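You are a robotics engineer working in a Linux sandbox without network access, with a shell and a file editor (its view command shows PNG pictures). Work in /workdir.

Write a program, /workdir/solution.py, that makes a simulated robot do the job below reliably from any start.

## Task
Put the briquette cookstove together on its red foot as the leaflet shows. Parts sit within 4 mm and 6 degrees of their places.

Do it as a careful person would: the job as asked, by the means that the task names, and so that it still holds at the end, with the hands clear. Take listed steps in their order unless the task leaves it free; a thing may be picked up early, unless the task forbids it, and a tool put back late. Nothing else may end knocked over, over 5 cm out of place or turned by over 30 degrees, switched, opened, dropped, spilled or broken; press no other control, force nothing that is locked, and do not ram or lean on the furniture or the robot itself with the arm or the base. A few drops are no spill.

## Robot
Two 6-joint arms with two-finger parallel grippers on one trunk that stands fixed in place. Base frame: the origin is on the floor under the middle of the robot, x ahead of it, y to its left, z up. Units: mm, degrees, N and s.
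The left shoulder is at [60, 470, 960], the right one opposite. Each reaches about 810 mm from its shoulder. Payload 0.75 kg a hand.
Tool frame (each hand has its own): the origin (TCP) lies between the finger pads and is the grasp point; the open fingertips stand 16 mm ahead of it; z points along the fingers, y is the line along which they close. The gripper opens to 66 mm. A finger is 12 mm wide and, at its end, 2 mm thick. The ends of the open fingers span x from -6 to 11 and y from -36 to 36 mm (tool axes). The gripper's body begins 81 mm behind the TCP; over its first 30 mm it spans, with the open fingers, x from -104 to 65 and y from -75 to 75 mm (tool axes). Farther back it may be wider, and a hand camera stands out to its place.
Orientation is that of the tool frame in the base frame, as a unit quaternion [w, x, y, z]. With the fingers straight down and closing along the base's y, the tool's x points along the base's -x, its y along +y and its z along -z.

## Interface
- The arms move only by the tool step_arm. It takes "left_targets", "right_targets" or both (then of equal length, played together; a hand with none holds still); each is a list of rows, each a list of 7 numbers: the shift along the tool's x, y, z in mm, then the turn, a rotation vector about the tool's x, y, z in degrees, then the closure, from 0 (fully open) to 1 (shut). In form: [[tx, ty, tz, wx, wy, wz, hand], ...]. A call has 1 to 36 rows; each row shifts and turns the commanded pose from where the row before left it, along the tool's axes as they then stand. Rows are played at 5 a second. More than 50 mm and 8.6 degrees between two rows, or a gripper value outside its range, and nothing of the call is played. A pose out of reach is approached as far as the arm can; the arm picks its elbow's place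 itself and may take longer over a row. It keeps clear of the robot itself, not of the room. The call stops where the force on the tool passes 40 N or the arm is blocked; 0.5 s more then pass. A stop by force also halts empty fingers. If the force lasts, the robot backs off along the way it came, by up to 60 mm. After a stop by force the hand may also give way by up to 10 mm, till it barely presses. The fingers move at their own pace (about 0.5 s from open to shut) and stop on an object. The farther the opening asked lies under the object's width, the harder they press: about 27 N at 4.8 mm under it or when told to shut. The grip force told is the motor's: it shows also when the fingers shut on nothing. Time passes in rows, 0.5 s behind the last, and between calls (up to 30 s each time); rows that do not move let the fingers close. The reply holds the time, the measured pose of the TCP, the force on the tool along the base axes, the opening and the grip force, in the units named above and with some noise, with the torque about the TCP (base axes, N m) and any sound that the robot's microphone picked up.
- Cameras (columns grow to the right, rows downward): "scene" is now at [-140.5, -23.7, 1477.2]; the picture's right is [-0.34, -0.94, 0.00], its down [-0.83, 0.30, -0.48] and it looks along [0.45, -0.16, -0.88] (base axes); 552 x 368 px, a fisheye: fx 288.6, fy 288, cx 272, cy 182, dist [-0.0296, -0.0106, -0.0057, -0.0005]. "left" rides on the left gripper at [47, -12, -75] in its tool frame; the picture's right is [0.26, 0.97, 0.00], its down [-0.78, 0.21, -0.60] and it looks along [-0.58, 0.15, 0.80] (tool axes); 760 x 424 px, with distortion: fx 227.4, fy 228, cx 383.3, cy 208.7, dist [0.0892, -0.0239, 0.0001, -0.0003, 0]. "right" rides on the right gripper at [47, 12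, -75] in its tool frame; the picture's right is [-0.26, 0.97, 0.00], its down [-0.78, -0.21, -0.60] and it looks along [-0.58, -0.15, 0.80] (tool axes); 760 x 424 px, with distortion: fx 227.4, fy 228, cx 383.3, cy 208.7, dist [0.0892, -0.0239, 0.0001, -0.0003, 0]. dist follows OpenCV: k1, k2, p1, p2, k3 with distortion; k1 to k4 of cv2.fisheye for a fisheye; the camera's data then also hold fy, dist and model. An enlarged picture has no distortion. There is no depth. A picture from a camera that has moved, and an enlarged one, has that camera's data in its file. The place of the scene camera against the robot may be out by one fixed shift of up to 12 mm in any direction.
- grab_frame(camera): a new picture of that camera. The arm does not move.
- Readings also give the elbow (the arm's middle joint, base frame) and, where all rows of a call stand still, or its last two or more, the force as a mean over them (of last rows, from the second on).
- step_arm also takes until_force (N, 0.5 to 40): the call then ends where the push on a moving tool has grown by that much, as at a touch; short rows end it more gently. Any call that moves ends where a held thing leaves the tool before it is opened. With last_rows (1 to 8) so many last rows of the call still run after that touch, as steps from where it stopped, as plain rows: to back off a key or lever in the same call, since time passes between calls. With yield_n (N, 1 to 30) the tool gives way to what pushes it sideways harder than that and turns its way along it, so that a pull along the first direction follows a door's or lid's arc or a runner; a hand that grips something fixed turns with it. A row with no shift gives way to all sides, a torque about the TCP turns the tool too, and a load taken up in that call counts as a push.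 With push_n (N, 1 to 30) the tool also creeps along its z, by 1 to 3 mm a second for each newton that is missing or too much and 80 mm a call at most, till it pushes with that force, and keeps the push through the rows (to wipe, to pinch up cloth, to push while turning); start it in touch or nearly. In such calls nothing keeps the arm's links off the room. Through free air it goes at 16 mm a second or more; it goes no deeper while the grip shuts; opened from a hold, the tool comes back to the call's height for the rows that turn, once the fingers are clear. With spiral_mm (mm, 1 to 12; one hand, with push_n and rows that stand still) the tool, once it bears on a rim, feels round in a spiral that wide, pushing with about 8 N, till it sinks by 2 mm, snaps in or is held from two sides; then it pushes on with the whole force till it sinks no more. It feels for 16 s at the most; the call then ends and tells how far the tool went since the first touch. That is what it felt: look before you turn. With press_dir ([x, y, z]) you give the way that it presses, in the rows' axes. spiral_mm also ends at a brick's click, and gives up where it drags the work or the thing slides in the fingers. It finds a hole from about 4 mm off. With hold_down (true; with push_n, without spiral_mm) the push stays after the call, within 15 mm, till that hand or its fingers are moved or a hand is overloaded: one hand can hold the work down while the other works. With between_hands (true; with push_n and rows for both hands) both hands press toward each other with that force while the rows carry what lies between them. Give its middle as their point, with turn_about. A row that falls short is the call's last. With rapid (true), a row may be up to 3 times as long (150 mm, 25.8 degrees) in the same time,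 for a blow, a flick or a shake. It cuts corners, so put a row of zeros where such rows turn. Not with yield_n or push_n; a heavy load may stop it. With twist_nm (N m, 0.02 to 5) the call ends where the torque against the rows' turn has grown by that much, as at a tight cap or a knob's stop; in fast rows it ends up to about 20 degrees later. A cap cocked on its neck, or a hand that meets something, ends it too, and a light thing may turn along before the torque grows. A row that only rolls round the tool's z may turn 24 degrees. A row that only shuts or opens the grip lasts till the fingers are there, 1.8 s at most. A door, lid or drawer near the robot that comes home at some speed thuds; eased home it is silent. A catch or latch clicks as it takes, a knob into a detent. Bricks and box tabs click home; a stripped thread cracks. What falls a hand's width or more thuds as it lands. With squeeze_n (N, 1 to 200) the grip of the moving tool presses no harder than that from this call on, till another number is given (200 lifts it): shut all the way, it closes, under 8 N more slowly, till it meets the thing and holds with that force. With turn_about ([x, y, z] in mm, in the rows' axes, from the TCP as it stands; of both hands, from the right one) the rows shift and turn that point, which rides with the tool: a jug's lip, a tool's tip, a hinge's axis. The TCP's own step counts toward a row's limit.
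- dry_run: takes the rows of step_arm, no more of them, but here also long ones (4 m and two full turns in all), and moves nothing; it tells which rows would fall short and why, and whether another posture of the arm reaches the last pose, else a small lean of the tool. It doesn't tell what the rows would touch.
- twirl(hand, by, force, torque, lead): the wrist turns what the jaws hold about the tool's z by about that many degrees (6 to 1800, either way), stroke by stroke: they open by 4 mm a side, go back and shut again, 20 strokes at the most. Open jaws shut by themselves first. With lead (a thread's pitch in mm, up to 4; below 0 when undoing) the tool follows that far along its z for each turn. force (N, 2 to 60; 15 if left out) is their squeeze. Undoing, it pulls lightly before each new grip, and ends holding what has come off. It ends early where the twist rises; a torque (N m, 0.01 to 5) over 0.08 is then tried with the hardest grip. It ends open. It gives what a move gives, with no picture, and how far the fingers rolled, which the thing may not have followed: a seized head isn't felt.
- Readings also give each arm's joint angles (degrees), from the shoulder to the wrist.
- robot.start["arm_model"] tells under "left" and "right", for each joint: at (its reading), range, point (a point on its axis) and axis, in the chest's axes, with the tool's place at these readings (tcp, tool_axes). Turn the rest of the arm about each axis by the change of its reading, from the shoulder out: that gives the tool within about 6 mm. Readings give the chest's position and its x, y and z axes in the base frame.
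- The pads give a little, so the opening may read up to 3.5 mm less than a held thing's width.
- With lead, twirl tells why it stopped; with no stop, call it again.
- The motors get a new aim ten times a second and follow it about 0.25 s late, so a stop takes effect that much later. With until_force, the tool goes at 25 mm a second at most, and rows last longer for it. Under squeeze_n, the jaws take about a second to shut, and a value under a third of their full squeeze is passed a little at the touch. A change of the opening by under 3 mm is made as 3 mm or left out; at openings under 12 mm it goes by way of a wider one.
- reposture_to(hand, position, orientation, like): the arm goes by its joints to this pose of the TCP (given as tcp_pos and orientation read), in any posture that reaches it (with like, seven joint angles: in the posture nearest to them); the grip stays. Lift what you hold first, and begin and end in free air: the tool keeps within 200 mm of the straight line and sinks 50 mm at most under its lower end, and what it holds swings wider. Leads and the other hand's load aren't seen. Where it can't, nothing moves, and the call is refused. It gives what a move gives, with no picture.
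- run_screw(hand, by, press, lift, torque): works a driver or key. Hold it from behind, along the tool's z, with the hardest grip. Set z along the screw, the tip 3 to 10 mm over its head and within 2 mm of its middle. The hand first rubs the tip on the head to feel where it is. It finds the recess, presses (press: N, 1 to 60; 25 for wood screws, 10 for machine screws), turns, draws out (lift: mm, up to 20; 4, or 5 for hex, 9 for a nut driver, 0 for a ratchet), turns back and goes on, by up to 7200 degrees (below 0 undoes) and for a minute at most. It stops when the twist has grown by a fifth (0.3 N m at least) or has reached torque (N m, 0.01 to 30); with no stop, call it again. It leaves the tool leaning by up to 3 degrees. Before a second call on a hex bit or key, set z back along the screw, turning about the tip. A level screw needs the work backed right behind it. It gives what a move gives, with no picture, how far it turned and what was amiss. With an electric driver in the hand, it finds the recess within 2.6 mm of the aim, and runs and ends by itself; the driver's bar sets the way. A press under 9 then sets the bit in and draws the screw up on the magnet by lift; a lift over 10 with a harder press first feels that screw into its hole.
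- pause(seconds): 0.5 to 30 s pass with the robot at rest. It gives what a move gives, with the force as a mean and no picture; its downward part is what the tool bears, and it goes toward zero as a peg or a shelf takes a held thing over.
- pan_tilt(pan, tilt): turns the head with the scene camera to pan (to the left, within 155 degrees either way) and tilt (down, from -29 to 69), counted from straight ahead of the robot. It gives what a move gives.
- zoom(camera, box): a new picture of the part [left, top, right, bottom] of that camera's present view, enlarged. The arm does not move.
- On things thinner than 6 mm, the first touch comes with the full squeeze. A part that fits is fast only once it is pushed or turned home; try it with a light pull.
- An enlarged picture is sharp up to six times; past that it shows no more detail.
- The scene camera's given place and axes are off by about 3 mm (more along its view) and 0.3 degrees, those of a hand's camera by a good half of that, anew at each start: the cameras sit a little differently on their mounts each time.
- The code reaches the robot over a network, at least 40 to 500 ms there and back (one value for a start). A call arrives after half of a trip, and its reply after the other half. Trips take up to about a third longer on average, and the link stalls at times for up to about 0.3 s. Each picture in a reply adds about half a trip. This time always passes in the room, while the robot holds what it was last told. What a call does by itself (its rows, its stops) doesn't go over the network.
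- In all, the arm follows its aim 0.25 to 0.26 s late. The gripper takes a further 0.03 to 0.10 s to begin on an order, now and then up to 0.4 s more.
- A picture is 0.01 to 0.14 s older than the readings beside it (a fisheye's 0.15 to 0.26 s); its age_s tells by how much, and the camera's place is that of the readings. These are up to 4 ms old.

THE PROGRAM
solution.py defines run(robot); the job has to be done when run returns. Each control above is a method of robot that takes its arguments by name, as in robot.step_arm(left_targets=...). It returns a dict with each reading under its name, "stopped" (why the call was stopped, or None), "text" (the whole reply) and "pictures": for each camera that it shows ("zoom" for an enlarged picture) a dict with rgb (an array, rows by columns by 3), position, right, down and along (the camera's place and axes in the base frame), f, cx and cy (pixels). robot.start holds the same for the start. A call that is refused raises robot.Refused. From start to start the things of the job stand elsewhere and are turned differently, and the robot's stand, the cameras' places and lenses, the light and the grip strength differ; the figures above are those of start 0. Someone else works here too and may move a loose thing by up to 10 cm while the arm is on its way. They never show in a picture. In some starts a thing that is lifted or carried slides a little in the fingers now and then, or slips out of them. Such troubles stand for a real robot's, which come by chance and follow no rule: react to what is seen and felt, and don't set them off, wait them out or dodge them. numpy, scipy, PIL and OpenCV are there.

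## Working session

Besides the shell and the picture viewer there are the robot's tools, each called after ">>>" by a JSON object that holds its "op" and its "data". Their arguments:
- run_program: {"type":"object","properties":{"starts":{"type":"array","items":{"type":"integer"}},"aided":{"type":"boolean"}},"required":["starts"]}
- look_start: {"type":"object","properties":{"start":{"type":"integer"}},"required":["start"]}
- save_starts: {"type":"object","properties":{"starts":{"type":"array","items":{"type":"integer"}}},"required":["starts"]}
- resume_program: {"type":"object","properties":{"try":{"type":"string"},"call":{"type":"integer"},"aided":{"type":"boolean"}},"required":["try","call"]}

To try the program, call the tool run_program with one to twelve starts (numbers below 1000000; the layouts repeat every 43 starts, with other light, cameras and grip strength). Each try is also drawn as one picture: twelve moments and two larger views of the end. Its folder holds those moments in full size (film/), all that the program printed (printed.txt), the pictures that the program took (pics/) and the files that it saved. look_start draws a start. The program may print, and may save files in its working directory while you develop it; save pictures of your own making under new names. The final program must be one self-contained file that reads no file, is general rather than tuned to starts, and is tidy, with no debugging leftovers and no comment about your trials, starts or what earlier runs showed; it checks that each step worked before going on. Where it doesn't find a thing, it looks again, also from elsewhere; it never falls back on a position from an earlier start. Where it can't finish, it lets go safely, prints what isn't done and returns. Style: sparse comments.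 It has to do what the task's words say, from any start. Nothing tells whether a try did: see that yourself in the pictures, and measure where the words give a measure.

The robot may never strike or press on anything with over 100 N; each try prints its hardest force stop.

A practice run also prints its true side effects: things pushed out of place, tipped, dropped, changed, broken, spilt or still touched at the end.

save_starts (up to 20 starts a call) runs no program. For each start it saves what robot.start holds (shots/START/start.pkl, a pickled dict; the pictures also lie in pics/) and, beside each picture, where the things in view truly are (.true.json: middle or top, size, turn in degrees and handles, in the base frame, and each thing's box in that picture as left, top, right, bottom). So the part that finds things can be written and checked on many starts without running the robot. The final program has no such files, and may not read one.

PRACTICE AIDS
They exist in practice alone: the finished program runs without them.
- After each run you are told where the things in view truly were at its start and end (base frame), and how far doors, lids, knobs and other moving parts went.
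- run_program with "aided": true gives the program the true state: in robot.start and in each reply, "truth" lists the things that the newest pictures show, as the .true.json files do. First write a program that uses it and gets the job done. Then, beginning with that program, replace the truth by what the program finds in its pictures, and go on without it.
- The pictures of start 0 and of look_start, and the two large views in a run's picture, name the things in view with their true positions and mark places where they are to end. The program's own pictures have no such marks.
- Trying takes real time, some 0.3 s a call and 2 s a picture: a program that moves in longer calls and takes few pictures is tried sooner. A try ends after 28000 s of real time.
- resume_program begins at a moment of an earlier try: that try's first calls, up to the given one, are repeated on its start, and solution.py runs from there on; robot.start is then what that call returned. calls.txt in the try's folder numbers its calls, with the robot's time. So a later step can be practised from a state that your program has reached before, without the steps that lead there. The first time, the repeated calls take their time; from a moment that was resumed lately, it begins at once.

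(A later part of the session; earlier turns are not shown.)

```bash
cd /workdir && sed -n 1,300p src/g_job.py
```

```text
# ---------------------------------------------------------------- handling the parts

# A grip: how far off the part's axis, the width gripped, the opening to come with, the heights that the pads span,
# the headings worth trying, how much less it is liked than the part's best, and how far it is shifted along the heading.
Grip = namedtuple('Grip', 'radius width opening top low headings dislike shift', defaults=[0])
GRIPS = dict(
    cup=[Grip(0, 58, 66, 22, 8, [0], 0), Grip(27.6, 2.8, 22, 22, 8, [0], 2)],
    pillar=[Grip(0, 12, 32, 51, 30, [0], 0)],
    grate=[Grip(42.2, 8.3, 26, 17, 7.5, range(0, 120, 15), 0)],
    liner=[Grip(33, 8, 24, 72, 52, [0], 0), Grip(33, 8, 25, 72, 61, [0], 3)],
    jacket=[Grip(48.5, 3, 20, 100, 77, [0], 0), Grip(48.5, 3, 20, 100, 85, [0], 2)],
    ring=[Grip(0, 44, 66, 31, 18, [0], 0, 2.5), Grip(0, 44, 66, 31, 18, [60], 0, -2.5),
          Grip(20, 4, 18, 31, 17, (75, 90, 105), 3)],
    rest=[Grip(0, 6, 24, 39.7, 24, [0], 0), Grip(0, 42, 58, 39.7, 28, [90], 1)])
LYING_GRIPS = dict(pillar=[Grip(0, 12, 32, 10, 2.2, (0, 180), 0)], rest=[Grip(0, 42, 58, 6, 2.2, (0, 180), 0)])
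SOCKET_GRIP = Grip(0, 22, 44, 32, 18, range(0, 360, 15), 0)
# Of each part: how far above its seat it meets the rim, how far above it is carried in, and the turn that leaves it the same.
Kind = namedtuple('Kind', 'entry carry period')
KINDS = dict(cup=Kind(3.6, 35, 15), pillar=Kind(17.3, 48, 15), grate=Kind(12, 42, 120), liner=Kind(13.6, 44, 15),
             jacket=Kind(13.3, 92, 15), ring=Kind(7.6, 38, 120), rest=Kind(13, 38, 180))
Plan = namedtuple('Plan', 'cost arm part grip G')


def grip_pose(grip, heading, side, tilt):
    T = tool(rot_z(heading) @ (grip.shift, grip.radius * side, (grip.top + grip.low) / 2), heading, tilt)
    ahead = ((grip.top - grip.low) / 2 - 5 * np.sin(np.radians(abs(tilt)))) / np.cos(np.radians(tilt))
    return T @ pose(p=ahead * UP - TIP)


def ways_to_hold(part):
    """Each grip on the part as it stands or lies, with its tilt and the hand's pose on the part."""
    lying = part.name in LAYS and lean_of(part.world()) > 60
    for grip in (LYING_GRIPS if lying else GRIPS)[part.name]:
        for heading, side, tilt in product(grip.headings, (1, -1) if grip.radius else (1,), range(-36 * lying, 55, 9)):
            yield grip, tilt, (inv(LAYS[part.name]) if lying else np.eye(4)) @ grip_pose(grip, heading, side, tilt)


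def upright(T):
    return flat(*T[:3, 3], yaw_of(T))


class Fitter(Bench):
    # ------------------------------------------------------------ choosing grips

    def turns(self, arm, part, G, W, lift):
        """The part's alike turns at W, from the easiest on the arm."""
        turns = [flat(0, 0, 0, a) for a in range(0, 360, KINDS[part.name].period)]
        return sorted(((max(arm.strain(shifted(W @ S @ G, UP * z)) for z in (0, lift)), S) for S in turns), key=lambda t: t[0])

    def crowding(self, arm, poses, opening, obstacles):
        """A cost for how near the hand comes to things, infinite if it touches them."""
        bodies = [body for T in poses for body in arm.bodies(T, opening)]
        gap, height = clearance(bodies, obstacles + self.fixtures, False), clearance(bodies, [])
        return max(8 - gap, 0) / 3 if min(gap, height) > 0 else np.inf

    def best_turn(self, arm, grip, G, W, turns, others, itself=()):
        best = (np.inf, None)
        for strain, S in turns:
            if strain >= best[0]:
                break
            way = [shifted(W @ S @ G, UP * z) for z in (0, 14, 28)]
            cost = strain + self.crowding(arm, way, grip.opening, others)
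            if cost < best[0] and all(clearance(arm.bodies(T, grip.opening)[:3], itself, False) > 0 for T in way):
                best = (cost, S)
        return best

    def turn_held(self, arm, seat, carry):
        G = inv(arm.held.T)
        return self.best_turn(arm, arm.grip, G, seat, self.turns(arm, arm.held, G, seat, carry), self.apart_from(arm.held))

    def plan(self, parts, seat, carry):
        """The arm, the part and the hand's pose on it that best suit both where the part stands and the seat."""
        options = []
        for arm, part in product(self.arms, parts):
            ends = (part.world(), 55), (seat, carry)
            if max(norm((W[:3, 3] - arm.shoulder)[:2]) for W, _ in ends) > 790:
                continue
            for grip, tilt, G in ways_to_hold(part):
                if clearance(arm.bodies_at(arm.q, Node('hand', G), grip.opening)[:3], [ghost(part, np.eye(4))], False) > 0:
                    turns = [self.turns(arm, part, G, *end) for end in ends]
                    cost = grip.dislike + (tilt / (20 if grip.radius else 35)) ** 2
                    options.append((cost + turns[0][0][0] + turns[1][0][0], Plan(cost, arm, part, grip, G), turns))
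        best = Plan(np.inf, None, None, None, None)
        for least, (cost, arm, part, grip, G), turns in sorted(options, key=lambda o: o[0]):
            if least >= best.cost:
                break
            here, S = self.best_turn(arm, grip, G, part.world(), turns[0], [p for p in self.parts if p is not part], [part])
            if cost + here < best.cost:
                cost += here + self.best_turn(arm, grip, G, seat, turns[1], self.apart_from(part))[0]
                best = Plan(cost, arm, part, grip, S @ G) if cost < best.cost else best
        return best

    # ------------------------------------------------------------ taking hold and letting go

    def take_hold(self, arm, part, grip, G):
        """Brings the open fingers round the part, looking at it on the way, and shuts them."""
        base = part.parent if part.parent and part.parent.name in RACKS else part
        over = self.extent([part])[:, 2].max() - apply(part.world() @ G, TIP)[2] + 12
        arm.asked = OPEN
        if base.parent is None:
            self.belief.stir(base, 3, 1)
        self.travel(arm, shifted(part.world() @ G, UP * (over + 22)))
        self.gauge(arm)
        self.look([arm.camera], [part], self.extent(self.group(base), 25))
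        arm.grip, arm.asked = grip, grip.opening
        arm.descend(shifted(part.world() @ G, UP * over), 2.5, stride=16)
        self.look([arm.camera], [part], self.extent(self.group(base), 15))
        arm.descend(part.world() @ G, 1.5)
        note('at grip', arm.miss(part.world() @ G))
        arm.fingers(0)
        if not arm.is_gripping():
            raise Trouble('the fingers did not close on the %s' % part.name)

    def draw_in(self, arm):
        """The shoulder does not lift cast iron at the end of its reach, so that is first slid nearer, where there is room."""
        out = (apply(arm.frames(arm.q)[0], -130 * UP) - arm.shoulder) * (1, 1, 0)
        if norm(out) > 585:
            goals = [shifted(arm.hand.T, 3 * UP - polar((norm(out) - 570) / np.cos(np.radians(a)), bearing(out) + a))
                     for a in (0, 15, -15, 30, -30, 45, -45)]
            goal = max((T for T in goals if arm.strain(T) < np.inf), default=goals[0],
                       key=lambda T: min(self.room(arm, arm.reach(T), self.obstacles(arm), False), 6))
            note('draw in', norm(out), arm.miss(goal), self.room(arm, arm.reach(goal), self.obstacles(arm), False))
            arm.straight(goal, 6)

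    def pick(self, plan):
        _, arm, part, grip, G = plan
        note('plan', arm.name, part.name, plan.cost, 'width', grip.width, 'low', grip.low, 'tilt', 180 - lean_of(G))
        self.take_hold(arm, part, grip, G)
        origin, slid = [] if part.parent else [part.T], unscrew(inv(part.world() @ G) @ arm.hand.T) * (1, 0, 1, 0, 1, 0)
        if part.parent and part.parent.name in RACKS:
            self.belief.stir(part.parent, 2, 1.5)
        arm.held, arm.taken, arm.setbacks = part, inv(G @ screw(slid)), 0
        self.belief.reset(part, arm.taken, arm.hand)
        self.belief.loosen(part, (1.5, 1, 1.5, 2.5, 2.5, 2), arm.hand.T)
        if origin and part.shape.material == BLACK:
            self.draw_in(arm)
        arm.lift(42)
        if not self.holds_well(arm):
            self.put_down(arm, origin)
            raise Trouble('the %s slid in the fingers' % part.name)

    def holds_well(self, arm):
        """Looks how the part hangs in the fingers. One that is held by its wall needs half of the pads."""
        if arm.is_empty():
            raise Trouble('the %s slipped out of the fingers' % arm.held.name)
        self.look([arm.camera], [arm.held], self.extent([arm.held], 25))
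        note('held', unscrew(inv(arm.taken) @ arm.held.T), arm.opening)
        return not arm.grip.radius or arm.overlap() > 0.5

    def let_go(self, arm):
        """Opens the fingers without a jerk and draws them up clear."""
        arm.relax()
        arm.fingers(arm.grip.opening)
        rise, arm.grip, arm.held = arm.grip.top - arm.grip.low + 28, None, None
        arm.lift(rise)

    def press_home(self, arm, aim):
        """Lowers the held part in short steps till it is down or goes no further."""
        point, stalls = arm.held.T[:3, 3], 0
        height = arm.miss(aim(0), point)[2]
        while height > 0.8 and stalls < 2:
            arm.ease(aim(max(height - 3.5, -1.5)), point)
            before, height = height, arm.miss(aim(0), point)[2]
            stalls = stalls + 1 if before - height < 0.6 else 0
            note('   down', arm.miss(aim(0), point), arm.force)

    # ------------------------------------------------------------ putting a part on its seat

    def insert(self, arm, support, offset):
        """Lines the held part up over its seat, seen from two sides, and lowers it in."""
        part, kind, seat = arm.held, KINDS[arm.held.name], upright(support.world() @ offset)

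        def aim(height):
            return shifted(upright(support.world() @ offset), UP * height) @ inv(part.T)

        def error():
            return arm.miss(aim(0), part.T[:3, 3])

        def watch(touched=False):
            self.belief.loosen(part, (1.5, 0.3, 1.5, 2, 3, 1.5) if touched else (0.3, 0.1, 0.3, 0.4, 0.4, 0.3), arm.hand.T)
            self.belief.loosen(support, touched * np.array([0.3, 0.3, 0, 0, 0, 0.7]))
            self.look(cameras, [part, support], np.vstack([self.extent([part], 12), apply(seat, base * 1.3) - UP * 10]))
            note('align', error(), lean_of(part.world()))

        def is_in(depth):
            return error()[2] < max(kind.entry - depth, 2.2)

        base = part.shape.points[part.shape.points[:, 2] < 30]
        self.travel(arm, aim(kind.carry))
        ghosts = arm.bodies(aim(kind.entry + 6)) + arm.bodies()
        cameras = [arm.camera, self.watch(self.other(arm), apply(shifted(seat, UP * kind.entry), base), ghosts,
                                          apply(aim(kind.entry), arm.mount[:3, 3]))]
        watch()
        arm.descend(aim(kind.carry - 10), 3, part.T[:3, 3])
        for _ in range(4):
            arm.descend(aim(kind.entry + 11), 2, part.T[:3, 3])
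            watch()
            arm.descend(aim(kind.entry + 3.5), 1.1, part.T[:3, 3], 4)
            watch()
            if norm(error()[:2]) > 1.4:
                arm.descend(aim(kind.entry + 3), 1.1, part.T[:3, 3], 4)
            arm.free_lag = arm.lag
            self.press_home(arm, aim)
            watch(True)
            if not is_in(8):
                arm.wiggle(3)
                note('   wiggled')
                watch(True)
                if is_in(1) and not is_in(8):
                    self.press_home(arm, aim)
                    watch(True)
            if is_in(5):
                return cameras
            arm.relax()
            arm.straight(aim(kind.entry + 18))
        raise Trouble('the %s does not go into its place' % part.name)

    def check_seat(self, part, support, offset, cameras):
        """Looks whether the part has settled on its seat."""
        period, where = KINDS[part.name].period, inv(support.world()) @ part.world()
        views = [self.snap(camera, self.extent([part], 25)) for camera in cameras]

        def attempt(T, spread):
            self.belief.reset(part, T, support, spread)
            return self.fit(views, [part])

        def best_from(T):
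            snug = attempt(offset @ flat(0, 0, 0, yaw_of(inv(offset) @ T)), (0.7, 0.7, 0.5, 1, 1, 3))
            free = attempt(T, (1.2, 1.2, 2, 2, 2, 3))
            return better(snug, free, 0.08)

        state, fit = self.belief.state(), best_from(where)
        if period == 120:
            self.belief.restore(fit.after)
            where = self.best_twist(views, [part], self.solids(), np.arange(-15, 16, 1.5))
            self.belief.restore(state)
            fit = best_from(where)
        if fit.missed:
            self.lose(part)
            raise Trouble('the %s is not seen on its seat' % part.name)
        fit.adopt()
        off = inv(offset) @ part.T
        note('released', part.name, unscrew(off), fit.merit)
        if norm(off[:3, 3]) > 3 or max(lean_of(off), 1.2 * abs(wrap(yaw_of(off), period)) if period > 15 else 0) > 4:
            raise Trouble('the %s does not sit right' % part.name)

    def place(self, arm, support, offsets):
        """Puts the held part on one of these seats, the first if it can. Returns the seat, or None if none is within reach."""
        part, options = arm.held, [(np.inf, None)]
        for rank, offset in enumerate(offsets):
            cost, turn = self.turn_held(arm, upright(support.world() @ offset), KINDS[part.name].carry)
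            if turn is not None:
                options.append((cost + 5 * rank, offset @ turn))
        seat = min(options, key=lambda o: o[0])[1]
        if seat is not None:
            cameras = self.insert(arm, support, seat)
            self.belief.attach(part, support)
            self.let_go(arm)
            self.check_seat(part, support, seat, cameras)
        return seat

    # ------------------------------------------------------------ putting a part aside

    def free_spots(self, part, avoid=()):
        """Poses on the bare table within easy reach of the nearest arm, from the best."""
        shoulder = min((arm.shoulder for arm in self.arms), key=lambda s: norm(s - part.world()[:3, 3]))
        others, spots, easy = self.apart_from(part), [], 400 if part.name in LAYS else 520
        for x, y in product(np.arange(self.map.edge + 75, 720, 30), range(-630, 631, 30)):
            out = (x, y) - shoulder[:2]
            T = on_table(part, x, y, bearing(out))
            if 300 < norm(out) < 640 and self.map.is_bare((x, y), part.shape.radius):
                gap = min(clearance([ghost(part, T)], others, False), clearance([ghost(part, T)], avoid, False) - 30)
                if gap > 15:
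                    spots.append((max(norm(out) - easy, 0) / 50 - gap / 20 + norm(T[:3, 3] - part.world()[:3, 3]) / 300, T))
        return [T for _, T in sorted(spots, key=lambda s: s[0])]

    def put_down(self, arm, spots=()):
        """Puts the held part on one of these spots, in its rack, or wherever there is room."""
        part, rack = arm.held, self.rack_of(arm.held.name)
        if rack in self.parts and not spots and self.place(arm, rack, self.vacant(part.name, rack)) is not None:
            return
        for spot in [*spots, *self.free_spots(part)]:
            turn = self.turn_held(arm, shifted(spot, UP * 6), 24)[1]
            if turn is not None:
                break
        else:
            raise Trouble('there is no room to put the %s down' % part.name)

        def aim(height):
            return shifted(spot @ turn, UP * (height - 1.5)) @ inv(part.T)

        self.travel(arm, aim(30))
        self.belief.loosen(part, (0.5, 0.1, 0.5, 0.5, 1, 0.5), arm.hand.T)
        with suppress(Trouble):
            self.look([arm.camera], [part], self.extent([part], 60))
        arm.descend(aim(8), 3, part.T[:3, 3])
        arm.free_lag = arm.lag
        self.press_home(arm, aim)
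```

```bash
cd /workdir && sed -n 300,600p src/g_job.py
```

```text
        self.press_home(arm, aim)
        self.set_loose(part, shifted(spot @ turn, arm.miss(aim(0), part.T[:3, 3]) * (1, 1, 0)), 3, 3)
        self.let_go(arm)
        self.look([arm.camera], [part], self.extent([part], 25))

    def put_aside(self, part, avoid=()):
        for turn, spot in product((0, 60, -60) if part.name in LAYS else (0,), self.free_spots(part, avoid)[:30:3]):
            spot = pose(rot_z(turn) @ spot[:3, :3], spot[:3, 3])
            plan = self.plan([part], spot, 30)
            if plan.arm:
                self.pick(plan)
                return self.put_down(plan.arm, [spot] + self.free_spots(part, avoid))
        raise Trouble('no grip on the %s serves' % part.name)


# ---------------------------------------------------------------- the job

GYRATION = 53.0


def towed(T, socket, site, length):
    """The foot's pose after it is pulled that far towards the site by one socket, behind which it swings in."""
    for _ in range(int(np.ceil(length / 10))):
        way, lever = 10 * unit(np.r_[site - T[:2, 3], 0]), T[:3, :3] @ socket
        T = flat(*(T[:3, 3] + way), yaw_of(T) + np.degrees(np.cross(lever, way)[2] / GYRATION ** 2))
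    return T


class Job(Fitter):
    def __init__(self, robot):
        super().__init__(robot)
        self.foot, self.seated = self.things['foot'], {}
        self.site, self.inspected, self.tries = None, False, Counter()

    def serving(self, rack):
        return min(self.arms, key=lambda arm: norm(arm.shoulder - self.things[rack].T[:3, 3]))

    # ------------------------------------------------------------ the foot has to stand where both arms can work

    def sweep(self, site):
        here = self.foot.T[:2, 3]
        return [ghost(self.foot, flat(*p, TABLE)) for p in np.linspace(here, site, int(norm(site - here) / 40) + 2)[1:]]

    def in_the_way(self, site):
        sweep = self.sweep(site)
        return [p for p in self.loose() if p is not self.foot and clearance(self.group(p), sweep, False) < (12 if p.name in RACKS else 22)]

    def choose_site(self):
        def awkwardness(site):
            reaches = [norm(self.serving(rack).shoulder[:2] - site) for rack in RACKS]
            return (np.maximum(np.subtract(reaches, (605, 575)) / 25, 0) ** 2).sum()

        here = self.foot.T[:2, 3]
        sites = [np.array(p) for p in product(np.arange(self.map.edge + 85, 600, 10), range(-200, 200, 10))]
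        best = (awkwardness(here) - 2, here)
        for cost, site in sorted(((awkwardness(s) + norm(s - here) / 150, s) for s in sites), key=lambda c: c[0]):
            if cost >= best[0]:
                break
            blocking = self.in_the_way(site)
            if cost + len(blocking) < best[0] and not any(p.name in RACKS for p in blocking):
                best = (cost + len(blocking), site)
        return best[1]

    def plan_tow(self, site):
        """The arm, the socket and the hand's pose on the foot for a pull towards the site."""
        grip, others, options = SOCKET_GRIP, self.apart_from(self.foot), []
        length, way = min(norm(site - self.foot.T[:2, 3]), 70), unit(site - self.foot.T[:2, 3])
        for a in THIRDS:
            socket = polar(SOCKET_RADIUS, a)
            path = [towed(self.foot.T, socket, site, length * k / 2) for k in range(3)]
            swing = abs(wrap(yaw_of(path[-1]) - yaw_of(path[0]))) / 25 + 3 * (apply(path[0], socket)[:2] @ way < path[0][:2, 3] @ way)
            for arm, heading, tilt in product(self.arms, grip.headings, range(0, 46, 9)):
                G = shifted(grip_pose(grip, heading, 1, tilt), socket)
                strain = max(arm.strain(shifted(T @ G, UP * z)) for T in path for z in (0, 45))
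                options.append((strain + swing + ((tilt - 20) / 25) ** 2 - 1.5 * abs((path[1] @ G)[:2, 1] @ way), arm, socket, G, path))
        best = (np.inf,)
        for cost, arm, socket, G, path in sorted(options, key=lambda o: o[0]):
            if cost >= best[0]:
                break
            if clearance(arm.bodies_at(arm.q, Node('hand', self.foot.T @ G), grip.opening)[:3], self.group(self.foot), False) > 0:
                cost += self.crowding(arm, [T @ G for T in path], grip.opening, others)
                best = (cost, arm, socket, G) if cost < best[0] else best
        if best[0] == np.inf:
            raise Trouble('no hand gets hold of the foot')
        note('tow', best[0], best[1].name, best[2], 'tilt', 180 - lean_of(best[3]))
        return best[1:]

    def tow(self, site):
        """Slides the foot towards the site for as long as one grip serves."""
        foot = self.foot
        arm, socket, G = self.plan_tow(site)
        self.take_hold(arm, foot, SOCKET_GRIP, G)
        arm.free_lag = arm.lag
        for _ in range(30):
            goal = towed(foot.T, socket, site, 10)
            others = [p for p in self.obstacles(arm) if not p.rides_on(foot)]
            if norm(site - foot.T[:2, 3]) < 8 or arm.strain(goal @ G) > 6 or self.room(arm, arm.reach(goal @ G), others) < 0:
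                break
            inside = apply(inv(arm.hand.T) @ foot.T, socket + 25 * UP)
            arm.straight(goal @ G, 6)
            moved = apply(arm.hand.T, inside) - apply(foot.T, socket + 25 * UP)
            share = np.clip(moved[:2] @ unit(site - foot.T[:2, 3]) / 10, 0, 2)
            T = flat(0, 0, 0, yaw_of(foot.T) + share * wrap(yaw_of(goal) - yaw_of(foot.T)))
            foot.T = shifted(T, apply(foot.T, socket) + moved * (1, 1, 0) - apply(T, socket))
            self.belief.loosen(foot, (1.5, 1.5, 0, 0, 0, 3), foot.T @ pose(p=socket))
            self.look([arm.camera, self.scene], [foot], self.extent([foot], 15))
            off = apply(inv(foot.T @ G) @ arm.hand.T, (0, 0, 8)) - (0, 0, 8)
            note('   towed', foot.T[:2, 3], yaw_of(foot.T), off, arm.opening, arm.force, arm.lag)
            if norm(off) > 8 or not arm.is_gripping():
                break
        self.let_go(arm)
        self.belief.loosen(foot, (2, 2, 0, 0, 0, 2))
        self.look([arm.camera, self.scene], [foot], self.extent([foot], 15))

    def set_foot(self):
        site = self.choose_site()
        note('site', site, 'from', self.foot.T[:2, 3], 'edge', self.map.edge)
        for _ in range(10):
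            if norm(site - self.foot.T[:2, 3]) < 14:
                self.site = site
                return
            for part in self.in_the_way(site):
                if part.name in RACKS:
                    raise Trouble('the %s is in the way of the foot' % part.name)
                self.put_aside(part, self.sweep(site))
            self.review()
            self.tow(site)
        raise Trouble('the foot does not come within reach')

    # ------------------------------------------------------------ the steps of the leaflet

    def free_seats(self, name):
        """The places still to be filled, as poses on their support, from the farthest."""
        support, taken = self.things[SEATS[name][0]], [T[:3, 3] for part, T in self.seated.items() if part.name == name]
        shoulder = self.serving('block' if name == 'pillar' else 'holder').shoulder
        return sorted((T for T in self.places(name, support) if all(norm(T[:3, 3] - p) > 20 for p in taken)),
                      key=lambda T: -norm(apply(support.world(), T[:3, 3]) - shoulder))

    def choose_part(self, name):
        """Strays go first. A seat that no grip on a spare part serves is filled from a seat that can be filled again."""
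        def plan_for(parts, offset):
            return self.plan(parts, upright(support.world() @ offset), KINDS[name].carry)

        def best_of(parts):
            options = []
            for rank, offset in enumerate(self.free_seats(name)):
                if all(plan.cost > 5 * rank for plan in options):
                    plan = plan_for(parts, offset)
                    options.append(plan._replace(cost=plan.cost + 5 * rank))
            return min(options, key=lambda plan: plan.cost)

        support, spare = self.things[SEATS[name][0]], [part for part in self.stock[name] if part not in self.seated]
        spare = [part for part in spare if not part.parent or part.parent.name not in RACKS] or spare
        best = best_of(spare)
        if best.cost > 12:
            shift = best_of([part for part, seat in self.seated.items() if part.name == name and plan_for(spare, seat).arm])
            best = shift if shift.cost + 12 < best.cost else best
        return best if best.arm else best._replace(part=spare[0])

    def fit_part(self, name):
        support = self.things[SEATS[name][0]]
        if not self.carrier():
            self.review()
            plan = self.choose_part(name)
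            if plan.arm is None:
                return self.put_aside(plan.part, [self.foot])
            self.seated.pop(plan.part, None)
            self.pick(plan)
        arm = self.carrier()
        part, seat = arm.held, self.place(arm, support, self.free_seats(name))
        if seat is None:
            return self.put_down(arm)
        self.seated[part] = seat

    def free_hand(self, arm):
        """Lets go of what was not lifted, notes a part that has left the fingers, and raises one that is still held."""
        arm.relax()
        if arm.held and arm.is_empty():
            self.belief.attach(arm.held, self.scene)
            self.lose(arm.held)
            arm.held = None
        if not arm.held:
            self.let_go(arm)
        elif self.room(arm, arm.q, self.obstacles(arm)) < 5:
            arm.lift(KINDS[arm.held.name].carry)

    def recover(self):
        """Looks the table over anew. A held part is put down if the hold is poor, or if something has to be searched for."""
        for arm in self.arms:
            if arm.grip:
                self.free_hand(arm)
        self.survey()
        arm = self.carrier()
        if arm:
            arm.setbacks += 1
            if arm.setbacks > 2 or self.missing or not self.holds_well(arm):
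                self.put_down(arm)
                self.survey()
        if self.missing:
            raise Trouble('the %s is not to be found' % self.missing[0].name)

    def inspect(self):
        """Looks the finished stove over from both sides: later steps may have shifted the ring or a rest."""
        ring = self.things['ring']
        target = apply(ring.world(), ring.shape.points[ring.shape.points[:, 2] > 20])
        self.park(self.right)
        cameras = [self.watch(self.left, target, self.right.bodies(), self.right.shoulder)]
        cameras.append(self.watch(self.right, target, self.left.bodies(), cameras[0].world()[:3, 3]))
        for part in [ring, *self.stock['rest']]:
            offset = self.seated.pop(part)
            self.check_seat(part, part.parent, offset, cameras)
            self.seated[part] = offset
        self.inspected = True

    def steps_left(self):
        strayed = self.site is None or norm(self.site - self.foot.T[:2, 3]) > 30
        steps = ['foot'] * bool(strayed and self.tries['foot'] < 5) + [name for name in SEATS if self.free_seats(name)]
        return steps + ['check'] * bool(steps or not self.inspected)

    def work(self):
        """Takes the steps in their order, recovering from what goes wrong, till one has failed too often."""
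        trouble, setbacks = None, Counter()
        while self.steps_left():
            step = 'search'
            try:
                if trouble or self.missing:
                    self.recover()
                trouble, step = None, self.steps_left()[0]
                for arm in self.arms:
                    if arm.held and arm.held.name != step:
                        self.put_down(arm)
                {'foot': self.set_foot, 'check': self.inspect}.get(step, lambda: self.fit_part(step))()
            except (Trouble, self.robot.Refused) as error:
                note('TROUBLE', error)
                trouble = error
                setbacks[step] += 1
                if setbacks[step] % 4 == 2:
                    for arm in self.arms:
                        arm.distrust()
            self.tries[step] += 1
            if self.tries[step] > (6 if step == 'search' else 16):
                raise trouble or Trouble('no grip on the %s serves' % step)

    def set_down_here(self, arm):
        """Lowers what the hand holds onto whatever is under it."""
        for _ in range(60):
            before = arm.hand.T[2, 3]
            arm.ease(shifted(arm.hand.T, -6 * UP))
            if before - arm.hand.T[2, 3] < 1 and arm.force[2] > 8:
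                return

    def withdraw(self):
        """Leaves both hands empty and clear of everything."""
        for arm in self.arms:
            for set_down in (self.put_down, self.put_down, self.set_down_here):
                with suppress(Exception):
                    if arm.held and not arm.is_empty():
                        set_down(arm)
                    if arm.grip:
                        self.let_go(arm)
        for arm in self.arms * 2:
            with suppress(Exception):
                if arm.grip:
                    self.let_go(arm)
                self.park(arm)


def run(robot):
    job = Job(robot)
    try:
        job.work()
    except Exception as error:
        note(traceback.format_exc())
        print('Stopped: %s. Not done: %s.' % (error, ', '.join(job.steps_left())))
    job.withdraw()
```

```bash
cd /workdir && cat dev/hook.py dev/fault.py dev/load.py dev/ed.py; ls dev bak runs | head -150
```

```text
# ---- development hooks
import time, pickle, traceback
from PIL import Image
np.set_printoptions(suppress=True, linewidth=200, precision=1)
LOG = dict(n=0, calls=0, clock=0, t0=time.time())
def note(*a):
    with open('log.txt', 'a') as f:
        print('%3d %4.0f' % (LOG['calls'], LOG['clock']), *[round(float(x), 2) if isinstance(x, (float, np.floating)) else x for x in a], file=f)
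def _draw(view, traces):
    im = np.ascontiguousarray((255 * (view.pic['rgb'] / 255.) ** .7).astype(np.uint8))
    for t in traces:
        if t.view is not view: continue
        t.confirmed(.9)
        for p, o, s, ol in zip(t.uv, t.offset, t.strength, t.outline):
            good = abs(o) < max(1.2, .9 * t.scale) and s > .15
            c = ((0, 255, 0) if ol else (0, 200, 255)) if good else ((255, 0, 0) if ol else (255, 0, 255))
            cv2.circle(im, tuple(np.round(p * 16).astype(int)), 14, c, -1, cv2.LINE_AA, 4)
    return im[::-1, ::-1] if view.size[0] == 760 else im
_fit = Bench.fit
def _logged_fit(self, views, focus, *a, **k):
    before = [[inv(v.camera.world()) @ b.world() for v in views] for b in focus]
    doubt = [round(float(self.doubt(focus[0], v.camera)), 1) for v in views]
    t0 = time.process_time()
    f = _fit(self, views, focus, *a, **k)
    if f.merit < .75 and LOG.get('weak') != LOG['calls'] and LOG['calls']:
        LOG['weak'] = LOG['calls']; snapshot('weak', views=views, focus=focus)
    keep = self.belief.state(); self.belief.restore(f.after)
    LOG['n'] += 1; LOG['views'] = views
    ims = [_draw(v, f.traces) for v in views]; H = max(i.shape[0] for i in ims)
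    Image.fromarray(np.hstack([np.pad(i, ((0, H - i.shape[0]), (0, 0), (0, 0))) for i in ims])).save('look%03d.jpg' % LOG['n'], quality=88)
    txt = ''
    for b, T0 in zip(focus, before):
        for v, T in zip(views, T0):
            g, n = np.sum([(0, 0)] + [((t.confirmed(.9) & t.outline).sum(), t.outline.sum()) for t in f.traces if t.body is b and t.view is v], 0); s = g / max(n, 1); d = unscrew(inv(T) @ inv(v.camera.world()) @ b.world())
            txt += '|%s %.2f/%d d%.1f,%.1f' % (v.camera.name[0], s, n, norm(d[:3]), norm(d[3:]))
    note('   look%03d' % LOG['n'], '+'.join(b.name for b in focus), doubt, txt, 'all %.2f' % f.support()[0], 'm%.2f' % f.merit, 'firm', ' '.join('%.2f' % f.firmness(b) for b in focus))
    self.belief.restore(keep)
    return f
Bench.fit = _logged_fit
_play = Arm.play
PLAYS = []
def _logged_play(self, way, *a, **k):
    q0, h0, lag = self.q.copy(), self.heading.copy(), self.lag.copy()
    out = _play(self, way, *a, **k)
    PLAYS.append((self.name, LOG['calls'], q0, h0, lag, way[-1], self.heading.copy(), self.q.copy(), True, self.force))
    return out
Arm.play = _logged_play
class _Robot:
    def __init__(s, r): s._r = r; s.start = r.start; s.Refused = r.Refused
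    def __getattr__(s, k):
        def call(**kw):
            out = getattr(s._r, k)(**kw); LOG['calls'] += 1; LOG['clock'] = out.get('clock', LOG['clock'])
            if out.get('stopped'): note('STOPPED', out['stopped'])
            extra = [l for l in out.get('text', '').split('\n') if l.split(':')[0] not in out and k == 'step_arm']
            if 'out of reach' in out.get('text', ''): note('TEXT', 'out of reach')
            if extra and extra != LOG.get('extra'): note('TEXT', extra)
            if k == 'step_arm': LOG['extra'] = extra
            return out
        return call
_init = Bench.__init__
def _keep(self, robot):
    LOG['job'] = self; _init(self, robot)
Bench.__init__ = _keep
import io, os, gzip
class _Pick(pickle.Pickler):
    def persistent_id(s, o):
        if isinstance(o, _Robot): return ('robot',)
        if isinstance(o, type) and globals().get(o.__name__) is o and o.__module__ == Node.__module__: return ('class', o.__name__)
        if isinstance(o, Grip): return ('grip', tuple(o))
View.__getstate__ = lambda s: dict(pic=s.pic, camera=s.camera)
View.__setstate__ = lambda s, d: s.__init__(d['pic'], d['camera'])
def snapshot(tag, **objects):
    try:
        with gzip.open('snap%04d_%s.pkl' % (LOG['calls'], tag), 'wb', 1) as f: _Pick(f).dump(dict(job=LOG['job'], **objects))
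    except Exception as e: note('no snapshot', repr(e))
def restore(path, robot=None):
    class U(pickle.Unpickler):
        def persistent_load(s, p): return robot if p[0] == 'robot' else globals()[p[1]] if p[0] == 'class' else Grip(*p[1])
    return U(gzip.open(path)).load()
_note = note
def note(*a):
    _note(*a)
    if a[0] == 'TROUBLE': snapshot('trouble', views=LOG.get('views'))
    if a[0] == 'released': snapshot('released', views=LOG.get('views'))
_run = run
def run(robot):
    try:
        _run(_Robot(robot))
    except Exception:
        note(traceback.format_exc()); print('EXC', traceback.format_exc().strip().split('\n')[-1])
    job = LOG['job']; pickle.dump(PLAYS, open('plays.pkl', 'wb'))
    for a in job.arms: note(a.name, a.error, unscrew(inv(a.mount) @ a.camera.T), a.lag)
    for p in job.parts: note(p.name, unscrew(p.world()))
    note('real', time.time() - LOG['t0'], 'cpu', time.process_time())


# ---- practice only: lets a carried part fall, to exercise the recovery
FAULT = dict(plan=None, at=None)
_travel, _send, _survey = Bench.travel, Arm.send, Bench.survey
def _faulty_travel(self, arm, T, first=True):
    if FAULT['plan'] is None:
        s = self.robot.start; FAULT['rng'] = rng = np.random.default_rng(int(abs(s['left_tcp_pos'][0] * 1000 + s['right_tcp_pos'][1] * 37)) + SALT)
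        FAULT['plan'] = list(PLANS[rng.integers(len(PLANS))]); FAULT['skip'] = False; note('FAULT plan', FAULT['plan'])
    if arm.held and arm.held.name in FAULT['plan'] and sys._getframe(1).f_code.co_name == 'insert':
        FAULT['skip'] = not FAULT['skip']
        if FAULT['skip']:
            FAULT['plan'].remove(arm.held.name); FAULT['at'] = (arm, FAULT['rng'].uniform() ** POWER)
    elif arm.held and sys._getframe(1).f_code.co_name == 'insert': FAULT['skip'] = False
    return _travel(self, arm, T, first)
def _faulty_send(self, rows):
    if not FAULT['at'] or FAULT['at'][0] is not self: return _send(self, rows)
    k = int(FAULT['at'][1] * len(rows)); FAULT['at'] = None; rows = list(rows); more = rows[k:k + 3] + [np.zeros(6)] * 2
    for row in rows[k + 3:][::-1]: self.commanded = self.commanded @ inv(screw(row))
    if k: _send(self, rows[:k])
    note('FAULT drop', self.held.name, 'row', k, 'of', len(rows), 'at', self.held.world()[:3, 3])
    snapshot('drop')
    self.asked = min(self.grip.width + 4, OPEN); _send(self, more); self.fingers(0)
    raise Trouble('the %s was let fall' % self.held.name)
def _told_survey(self):
    try: return _survey(self)
    finally:
        if FAULT['plan'] is not None:
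            t = self.robot.grab_frame(camera='scene').get('truth') or []
            t = t.get('things', t.get('scene', [])) if isinstance(t, dict) else t
            try: note('TRUTH', *['%s %s y%d t%d;' % (x['name'].split()[-1], [int(c) for c in x['centre']], x['yaw'], x['tilt']) for x in t])
            except Exception: note('TRUTH', t)
            note('MISSING', [t.name for t in self.missing])
Bench.travel, Arm.send, Bench.survey = _faulty_travel, _faulty_send, _told_survey
import sys
SALT, POWER = 0, 1.3
PLANS = [['pillar', 'pillar', 'rest', 'rest'], ['cup', 'grate', 'liner', 'jacket', 'ring', 'rest'], ['pillar', 'rest'], ['rest', 'rest', 'rest'], ['liner', 'jacket', 'ring', 'rest']]
import os, glob, sys
os.makedirs('/tmp/w', exist_ok=True); os.chdir('/tmp/w')
__name__ = '<run_path>'
for f in sorted(glob.glob('/workdir/src/[a-y]_*.py')) + ['/workdir/dev/hook.py']:
    exec(compile(open(f).read(), f, 'exec'))
def fresh(path):
    """A snapshot, with the present shapes."""
    s = restore(path); job = s['job']; LOG['job'] = job
    for n in job.belief.items:
        if isinstance(n, Node) and n.name in SHAPES and n.shape: n.shape = SHAPES[n.name]
    job.shapes = SHAPES; job.fixtures = getattr(job, 'fixtures', None) or [Node('platform', shape=make_platform()), job.map.find_leaflet()]
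    for a in job.arms: a.shapes = make_finger(1), make_finger(-1), make_palm(a.side), make_link(FORE, 38), make_link(UPPER, 38)
    return s
SHAPES = make_shapes()
def sheet(ims, path='/workdir/pics/a.png', W=1520):
    rows, cur = [], []
    for i in ims:
        if cur and sum(c.shape[1] for c in cur) + i.shape[1] > W: rows.append(cur); cur = []
        cur.append(i)
    rows.append(cur); out = []
    for r in rows:
        H = max(i.shape[0] for i in r); a = np.hstack([np.pad(i, ((0, H - i.shape[0]), (0, 0), (0, 0))) for i in r]); out.append(np.pad(a, ((0, 0), (0, max(W - a.shape[1], 0)), (0, 0))))
    Image.fromarray(np.vstack(out)).save(path)
import json
def pictures(run, upto, count):
    """The last pictures of a run, as the program got them."""
    files = sorted(glob.glob('/workdir/runs/%s/pics/*.png' % run), key=lambda f: int(os.path.basename(f).split('_')[0]))
    files = [f for f in files if int(os.path.basename(f).split('_')[0]) <= upto][-count:]
    return [dict(json.load(open(f[:-3] + 'json')), rgb=np.array(Image.open(f).convert('RGB')), file=f) for f in files]
def render(view, solids, step=2):
    """The model's materials over a zoomed picture."""
    u, v = np.meshgrid(np.arange(0, view.size[0], step), np.arange(0, view.size[1], step)); C = view.camera.world()
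    rays = unit(np.stack([(u - view.pic['cx']) / view.f, (v - view.pic['cy']) / view.f, np.ones_like(u)], -1)).reshape(-1, 3) @ C[:3, :3].T
    m = first_hit(solids, C[:3, 3], rays, 0)[1].reshape(u.shape)
    col = np.array([(128,128,128),(0,0,255),(255,0,0),(200,150,50),(255,128,128),(255,255,0),(0,255,255),(255,0,255)])[m]
    im = (.75 * 255 * (view.pic['rgb'] / 255.) ** .6 + .25 * cv2.resize(col.astype(np.uint8), tuple(view.size), interpolation=0)).astype(np.uint8)
    return im[::-1, ::-1] if view.size[0] == 760 else im
def sub(path, old, new):
    s = open(path).read()
    assert s.count(old) == 1, (path, old, s.count(old))
    open(path, 'w').write(s.replace(old, new))
def between(path, start, end, new):
    s = open(path).read()
    i = s.index(start); j = s.index(end, i) if end else len(s)
    open(path, 'w').write(s[:i] + new + s[j:])
A, B, C, D, E, F, G = ('/workdir/src/' + n + '.py' for n in 'a_geom b_shapes c_vision d_table e_arm f_bench g_job'.split())
bak:
src_011
src_012
src_019
src_022
src_023
src_024
src_028

dev:
base.py
bench1.py
cal.py
cal2.py
d12.py
dims.py
dims2.py
dist.py
downs.py
dry.py
e1.py
e2.py
e3.py
e4.py
e5.py
e6.py
ed.py
edge2.py
edges.py
f1.py
f2.py
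f3.py
f4.py
fault.py
fd.py
fing.py
finger_fit.pkl
fr.py
fv.py
g1.py
g2.py
g3.py
g4.py
geo.py
gl.py
handposes.pkl
hook.py
lays.py
lf.py
lf2.py
lifts.py
lk.py
load.py
ls.py
pl.py
pl2.py
pl3.py
r1.py
r2.py
r3.py
reach.py
reach2.py
rect.py
rg.py
rg2.py
rv.py
slips.py
smoke.py
sp.py
sp2.py
sv.py
sv2.py
t1.py
t2.py
t3.py
t4.py
truth1.pkl
vz.py
w1.py

runs:
003_start4
004_start4
005_start4
006_start4
007_start10
008_start12
008_start4
008_start8
009_start0
009_start5
010_start1
010_start10
011_start1
011_start28
012_start0
012_start1
012_start18
012_start4
013_start18
014_start18
015_start18
016_start0
016_start11
016_start13
016_start14
016_start15
016_start16
016_start2
016_start3
016_start5
016_start6
016_start7
016_start9
017_start7
018_start7
019_start1
019_start10
019_start12
019_start13
019_start17
019_start18
019_start19
019_start2
019_start3
019_start4
019_start8
019_start9
020_start3
021_start0
021_start1
021_start17
021_start2
021_start3
021_start4
021_start5
021_start6
022_start13
022_start17
022_start20
022_start21
022_start22
022_start23
022_start24
022_start25
022_start26
022_start27
022_start3
022_start8
023_start0
```

```bash
cd /workdir && cat dev/t2.py dev/slips.py dev/gl.py dev/fv.py; diff -r src bak/src_028 | head -80; ls runs | tail -40 | tr '\n' ' '; du -sh runs; df -h /workdir | tail -1
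```

```text
def _run(robot):
    job = restore('/workdir/runs/019_start3/snap0252_released.pkl', robot)['job']; LOG['job'] = job
    for p in job.stock['pillar']:
        if p.parent is job.foot and p not in job.seated: job.seated[p] = p.T
    arm = job.left
    lift = Arm.lift
    def slow(self, h):
        if not self.held: return lift(self, h)
        send = Arm.send
        def one(s, rows):
            for i, r in enumerate(rows):
                send(s, [r])
                v = job.snap(s.camera, job.extent([s.held], 35)); Image.fromarray(v.pic['rgb'][::-1, ::-1]).save('row%d.png' % i)
                note('row', r, unscrew(inv(H0) @ s.hand.T), s.force, s.opening)
        H0 = self.hand.T.copy(); note('opening', self.opening)
        Arm.send = one
        try: lift(self, h)
        finally: Arm.send = send
    Arm.lift = slow
    job.review(); job.pick(job.choose_part('pillar'))
import glob,re,sys
for f in sorted(glob.glob('/workdir/runs/0*_start*/log.txt')):
    r=int(f.split('/')[3][:3])
    if r<int(sys.argv[1]): continue
    L=[l.rstrip() for l in open(f) if not re.search(r'look\d|   down',l)]
    for i,l in enumerate(L):
        if 'TROUBLE' in l and re.search('left the tool|slid|slipped',l):
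            j=max(k for k in range(i) if re.search(r' plan | tow ',L[k]))
            phase=[x.split()[2] for x in L[j+1:i] if 'STOPPED' not in x]
            nxt=[x[:90] for x in L[i+1:i+4] if 'find' in x]
            print(f.split('/')[3], L[j][9:62],'|',l[:8], re.search(r'row \d+|slid|slipped',l)[0], phase[-3:], nxt[:1])
exec(open('/workdir/dev/load.py').read())
import re
note = lambda *a: None
ims = []
for d in sorted(glob.glob('/workdir/runs/029_start*')):
    log = open(d + '/log.txt').read(); snaps = sorted(glob.glob(d + '/snap*'))
    for m in re.finditer(r'(\d+) +\d+ FAULT drop (\w+) row .* at \[(.*)\]', log):
        job = fresh(d + '/snap%04d_drop.pkl' % int(m[1]))['job']; arm = job.carrier(); part = arm.held
        t = re.search(r'(\d+) +\d+ TRUTH (.*)', log[m.end():]); 
        cands = [(np.array(eval(c)), int(tt)) for c, tt in re.findall(m[2] + r' (\[.*?\]) y\S+ t(\d+)', t[2])]
        cands = [c for c in cands if all(norm(apply(p.world(), p.shape.centre) - c[0]) > 8 for p in job.parts if p is not part and p.name == part.name)]
        files = sorted(glob.glob(d + '/pics/*_scene.png'), key=lambda f: int(os.path.basename(f).split('_')[0]))
        f = [f for f in files if int(os.path.basename(f).split('_')[0]) <= int(t[1])][-1]
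        pic = dict(json.load(open(f[:-3] + 'json')), rgb=np.array(Image.open(f).convert('RGB')))
        job.parts = job.apart_from(part); solids = job.parts + job.fixtures[1:]
        table = TableMap(View(pic, job.scene), solids)
        G = table.glimpses(part.shape.material, BLOTS[part.name][0], solids, job.map.edge)
        off = [int(norm(np.cross(cands[0][0] - table.eye, unit(g - table.eye)))) for g in G] if cands else None
        print(d[-7:], part.name, cands, off, os.path.basename(f), t[1])
        ims.append(np.repeat((np.clip(table.score / table.score.max(), 0, 1) * 255).astype(np.uint8)[::-1, ::-1, None], 3, 2))
sheet(ims)
exec(open('/workdir/dev/load.py').read())
ims = []
for spec in sys.argv[1:]:
    run, p = spec.split(':'); p = np.array(eval(p), float)
    files = sorted(glob.glob('/workdir/runs/%s/pics/*.json' % run), key=lambda f: int(os.path.basename(f).split('_')[0])); best = None
    for f in [f for f in files if 'true' not in f][-40:]:
        j = json.load(open(f))
        if abs(j['position'][2] - 1477) > 120: continue
        pic = dict(j, rgb=np.array(Image.open(f[:-4] + 'png').convert('RGB'))); v = View(pic, Node('scene', camera_pose(pic))); uv = v.project(p)
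        if v.inside(uv, 40) and (best is None or v.f > best[0].f): best = v, uv
    v, uv = best; h = int(v.f * .085)
    ims.append(cv2.resize(cv2.getRectSubPix(v.pic['rgb'], (2 * h, 2 * h), tuple(uv)), (380, 380), interpolation=cv2.INTER_CUBIC))
sheet(ims)
diff -r src/d_table.py bak/src_028/d_table.py
10c10
<         self.view, self.eye = view, view.camera.world()[:3, 3]
---
>         self.view = view
35,36c35,36
<         P = np.dstack([self.xy, np.full(self.xy.shape[:2], TABLE + height)])
<         uv, free = self.view.project(P), np.isinf(first_hit(solids, self.eye, unit(P - self.eye).reshape(-1, 3), 3.0)[0])
---
>         P, eye = np.dstack([self.xy, np.full(self.xy.shape[:2], TABLE + height)]), self.view.camera.world()[:3, 3]
>         uv, free = self.view.project(P), np.isinf(first_hit(solids, eye, unit(P - eye).reshape(-1, 3), 3.0)[0])
39,46c39,40
<     def peaks(self, score, radius, count):
<         for _ in range(count):
<             cell = np.unravel_index(score.argmax(), score.shape)
<             score[norm(self.xy - self.xy[cell]) < max(radius, 30)] = -np.inf
<             yield cell
< 
<     def spots(self, material, radius, height, solids, edge):
<         """The likeliest places on the bare table of a thing of that colour and size."""
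---
>     def spots(self, material, radius, height, solids, edge, count=8):
>         """The likeliest places of a thing of that colour and size."""
57,69c51,56
<         return [self.xy[cell] for cell in self.peaks(score, radius, 8)]
< 
<     def glimpses(self, material, radius, solids, edge):
<         """Points of the table or the solids that show that material's colour rather than their own."""
<         P = np.dstack([self.xy, np.full(self.xy.shape[:2], TABLE)])
<         rays, (tint, seen) = unit(P - self.eye), self.layer(0, [])
<         depth, ground = (a.reshape(seen.shape) for a in first_hit(solids, self.eye, rays.reshape(-1, 3), 1.0)[:2])
<         own, wanted = (norm((tint - self.bare - TINT[m] * CHANNELS) * (0.3, 1, 1)) for m in (ground, material))
<         seen &= (ground != ROBOT) & (self.xy[..., 0] > edge) & (np.abs(self.xy[..., 1]) < 720)
<         score = cv2.GaussianBlur(np.clip((own - wanted) / 0.1, 0, 1) * np.exp(-wanted / 0.3) * seen, (0, 0), 0.6 * radius / self.CELL)
<         self.score = score.copy()
<         points = self.eye + rays * np.minimum(depth, norm(P - self.eye))[..., None]
<         return [points[cell] for cell in self.peaks(score, radius, 5)]
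---
>         found = []
>         for _ in range(count):
>             spot = self.xy[np.unravel_index(score.argmax(), score.shape)]
>             score[norm(self.xy - spot) < max(radius, 30)] = -np.inf
>             found.append(spot)
>         return found
023_start7 024_start1 024_start46 024_start51 024_start52 024_start53 024_start54 024_start55 024_start57 024_start58 024_start59 024_start61 024_start62 025_start51 026_start51 027_start51 028_start1 028_start43 028_start45 028_start47 028_start48 028_start49 028_start50 028_start51 028_start56 028_start59 028_start60 028_start62 029_start44 029_start46 029_start53 029_start54 029_start55 029_start57 029_start63 029_start64 029_start65 029_start66 029_start67 029_start68 17G	runs
/dev/vda        252G   19G   63G  23% /
```

```bash
cd /workdir && for r in 022 023 024 028; do grep -H "TROUBLE" runs/${r}_start*/log.txt | sed 's#runs/##; s#/log.txt##' ; done | cut -c1-150 | awk '{k=$1; n[k]++; if (n[k]<=3) print}' | head -90
```

```text
022_start13:313  373 TROUBLE the left arm was stopped in row 2 (left hand): the held thing left the tool; the commanded pose is now the measured one
022_start17:286  405 TROUBLE the left arm was stopped in row 3 (left hand): the force on the tool passed its limit at 40 N (the readings are from afte
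022_start17:289  410 TROUBLE the left arm was stopped in row 5 (left hand): the arm was blocked; the commanded pose is now the measured one
022_start17:292  416 TROUBLE the left arm was stopped in row 6 (left hand): the force on the tool passed its limit at 40 N (the readings are from afte
022_start20:423  528 TROUBLE the jacket is not seen where it should be
022_start21:395  535 TROUBLE the right arm was stopped in row 2 (right hand): the force on the tool passed its limit at 41 N (the readings are from af
022_start27:115  155 TROUBLE the foot is not seen where it should be
022_start27:136  207 TROUBLE the foot is not seen where it should be
022_start27:164  271 TROUBLE the foot is not seen where it should be
022_start27:194  334 TROUBLE the cup is not seen where it should be
022_start27:222  397 TROUBLE the foot is not seen where it should be
022_start27:251  461 TROUBLE a place is out of the left arm's reach
022_start27:274  514 TROUBLE the foot is not seen where it should be
022_start27:302  576 TROUBLE the foot is not seen where it should be
022_start27:328  633 TROUBLE the foot is not seen where it should be
022_start27:350  684 TROUBLE a place is out of the left arm's reach
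022_start27:400  784 TROUBLE the foot is not seen where it should be
022_start27:430  848 TROUBLE the foot is not seen where it should be
022_start3:137  152 TROUBLE the cup does not sit right
022_start8: 58   74 TROUBLE the jacket has been moved
023_start0:665 1118 TROUBLE the ring does not sit right
023_start1: 24   36 TROUBLE the cup is not seen where it should be
023_start1: 34   54 TROUBLE the cup is not seen where it should be
023_start1: 44   71 TROUBLE the cup is not seen where it should be
023_start1:104  179 TROUBLE the cup is not seen where it should be
023_start1:114  197 TROUBLE the cup is not seen where it should be
023_start1:124  215 TROUBLE the cup is not seen where it should be
023_start1:134  234 TROUBLE the cup is not seen where it should be
023_start1:144  252 TROUBLE the cup is not seen where it should be
023_start17:201  338 TROUBLE the left arm was stopped in row 1 (left hand): the held thing left the tool; the commanded pose is now the measured one
023_start17:442  714 TROUBLE the ring is not seen where it should be
023_start2:169  192 TROUBLE the liner has been moved
023_start21: 93  123 TROUBLE the cup does not sit right
023_start29:118  152 TROUBLE the left arm was stopped in row 7 (left hand): the held thing left the tool; the commanded pose is now the measured one
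023_start5:426  603 TROUBLE the jacket is not seen where it should be
023_start5:465  657 TROUBLE the jacket slid in the fingers
023_start7: 65   90 TROUBLE the cup does not sit right
024_start1:221  332 TROUBLE the left arm was stopped in row 2 (left hand): the held thing left the tool; the commanded pose is now the measured one
024_start1:466  731 TROUBLE the right arm was stopped in row 5 (right hand): the held thing left the tool; the commanded pose is now the measured one
024_start1:733 1064 TROUBLE the right arm was stopped in row 5 (right hand): the held thing left the tool; the commanded pose is now the measured one
024_start1:907 1295 TROUBLE the right arm was stopped in row 7 (right hand): the held thing left the tool; the commanded pose is now the measured one
024_start51:381  594 TROUBLE the right arm is at full stretch
024_start51:393  628 TROUBLE the right arm was stopped in row 4 (right hand): the held thing left the tool; the commanded pose is now the measured one
024_start51:396  632 TROUBLE a place is out of the right arm's reach
024_start51:427  674 TROUBLE the jacket has been moved
024_start51:455  705 TROUBLE the jacket has been moved
024_start51:483  736 TROUBLE the jacket has been moved
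024_start51:511  767 TROUBLE the jacket has been moved
024_start51:529  784 TROUBLE the jacket is not seen where it should be
024_start51:539  797 TROUBLE the jacket is not seen where it should be
024_start51:549  809 TROUBLE the jacket is not seen where it should be
024_start51:559  821 TROUBLE the jacket is not seen where it should be
024_start51:569  833 TROUBLE the jacket is not seen where it should be
024_start51:579  846 TROUBLE the jacket is not seen where it should be
024_start51:589  858 TROUBLE the jacket is not seen where it should be
024_start52: 31   63 TROUBLE the right arm was stopped in row 5 (right hand): the held thing left the tool; the commanded pose is now the measured one
024_start52:158  239 TROUBLE the right arm was stopped in row 18 (right hand): the held thing left the tool; the commanded pose is now the measured on
024_start54:146  186 TROUBLE the liner has been moved
024_start58:471  614 TROUBLE the ring does not sit right
024_start59:411  595 TROUBLE the ring has been moved
024_start59:433  632 TROUBLE there is no clear way for the right hand
024_start59:436  642 TROUBLE the right arm was stopped in row 32 (right hand): the held thing left the tool; the commanded pose is now the measured on
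024_start59:460  682 TROUBLE a place is out of the left arm's reach
024_start59:479  714 TROUBLE a place is out of the left arm's reach
024_start59:498  745 TROUBLE a place is out of the left arm's reach
024_start59:517  775 TROUBLE a place is out of the left arm's reach
024_start61: 49   88 TROUBLE the cup is not seen where it should be
024_start62:162  230 TROUBLE the foot is not seen where it should be
024_start62:167  251 TROUBLE the jacket has been moved
024_start62:172  253 TROUBLE the jacket has been moved
024_start62:177  256 TROUBLE the jacket has been moved
024_start62:182  258 TROUBLE the jacket has been moved
024_start62:187  260 TROUBLE the jacket has been moved
028_start47:125  177 TROUBLE the cup is not seen where it should be
028_start51:318  378 TROUBLE the liner slid in the fingers
028_start51:386  473 TROUBLE the right arm was stopped in row 5 (right hand): the held thing left the tool; the commanded pose is now the measured one
028_start56:353  593 TROUBLE the left arm was stopped in row 7 (left hand): the held thing left the tool; the commanded pose is now the measured one
028_start59: 90  126 TROUBLE the left arm was stopped in row 5 (left hand): the held thing left the tool; the commanded pose is now the measured one
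028_start59:445  637 TROUBLE the right arm was stopped in row 6 (right hand): the held thing left the tool; the commanded pose is now the measured one
028_start59:558  806 TROUBLE the right arm was stopped in row 7 (right hand): the held thing left the tool; the commanded pose is now the measured one
028_start60:571  719 TROUBLE the ring does not sit right
028_start62:143  184 TROUBLE the grate has been moved
```

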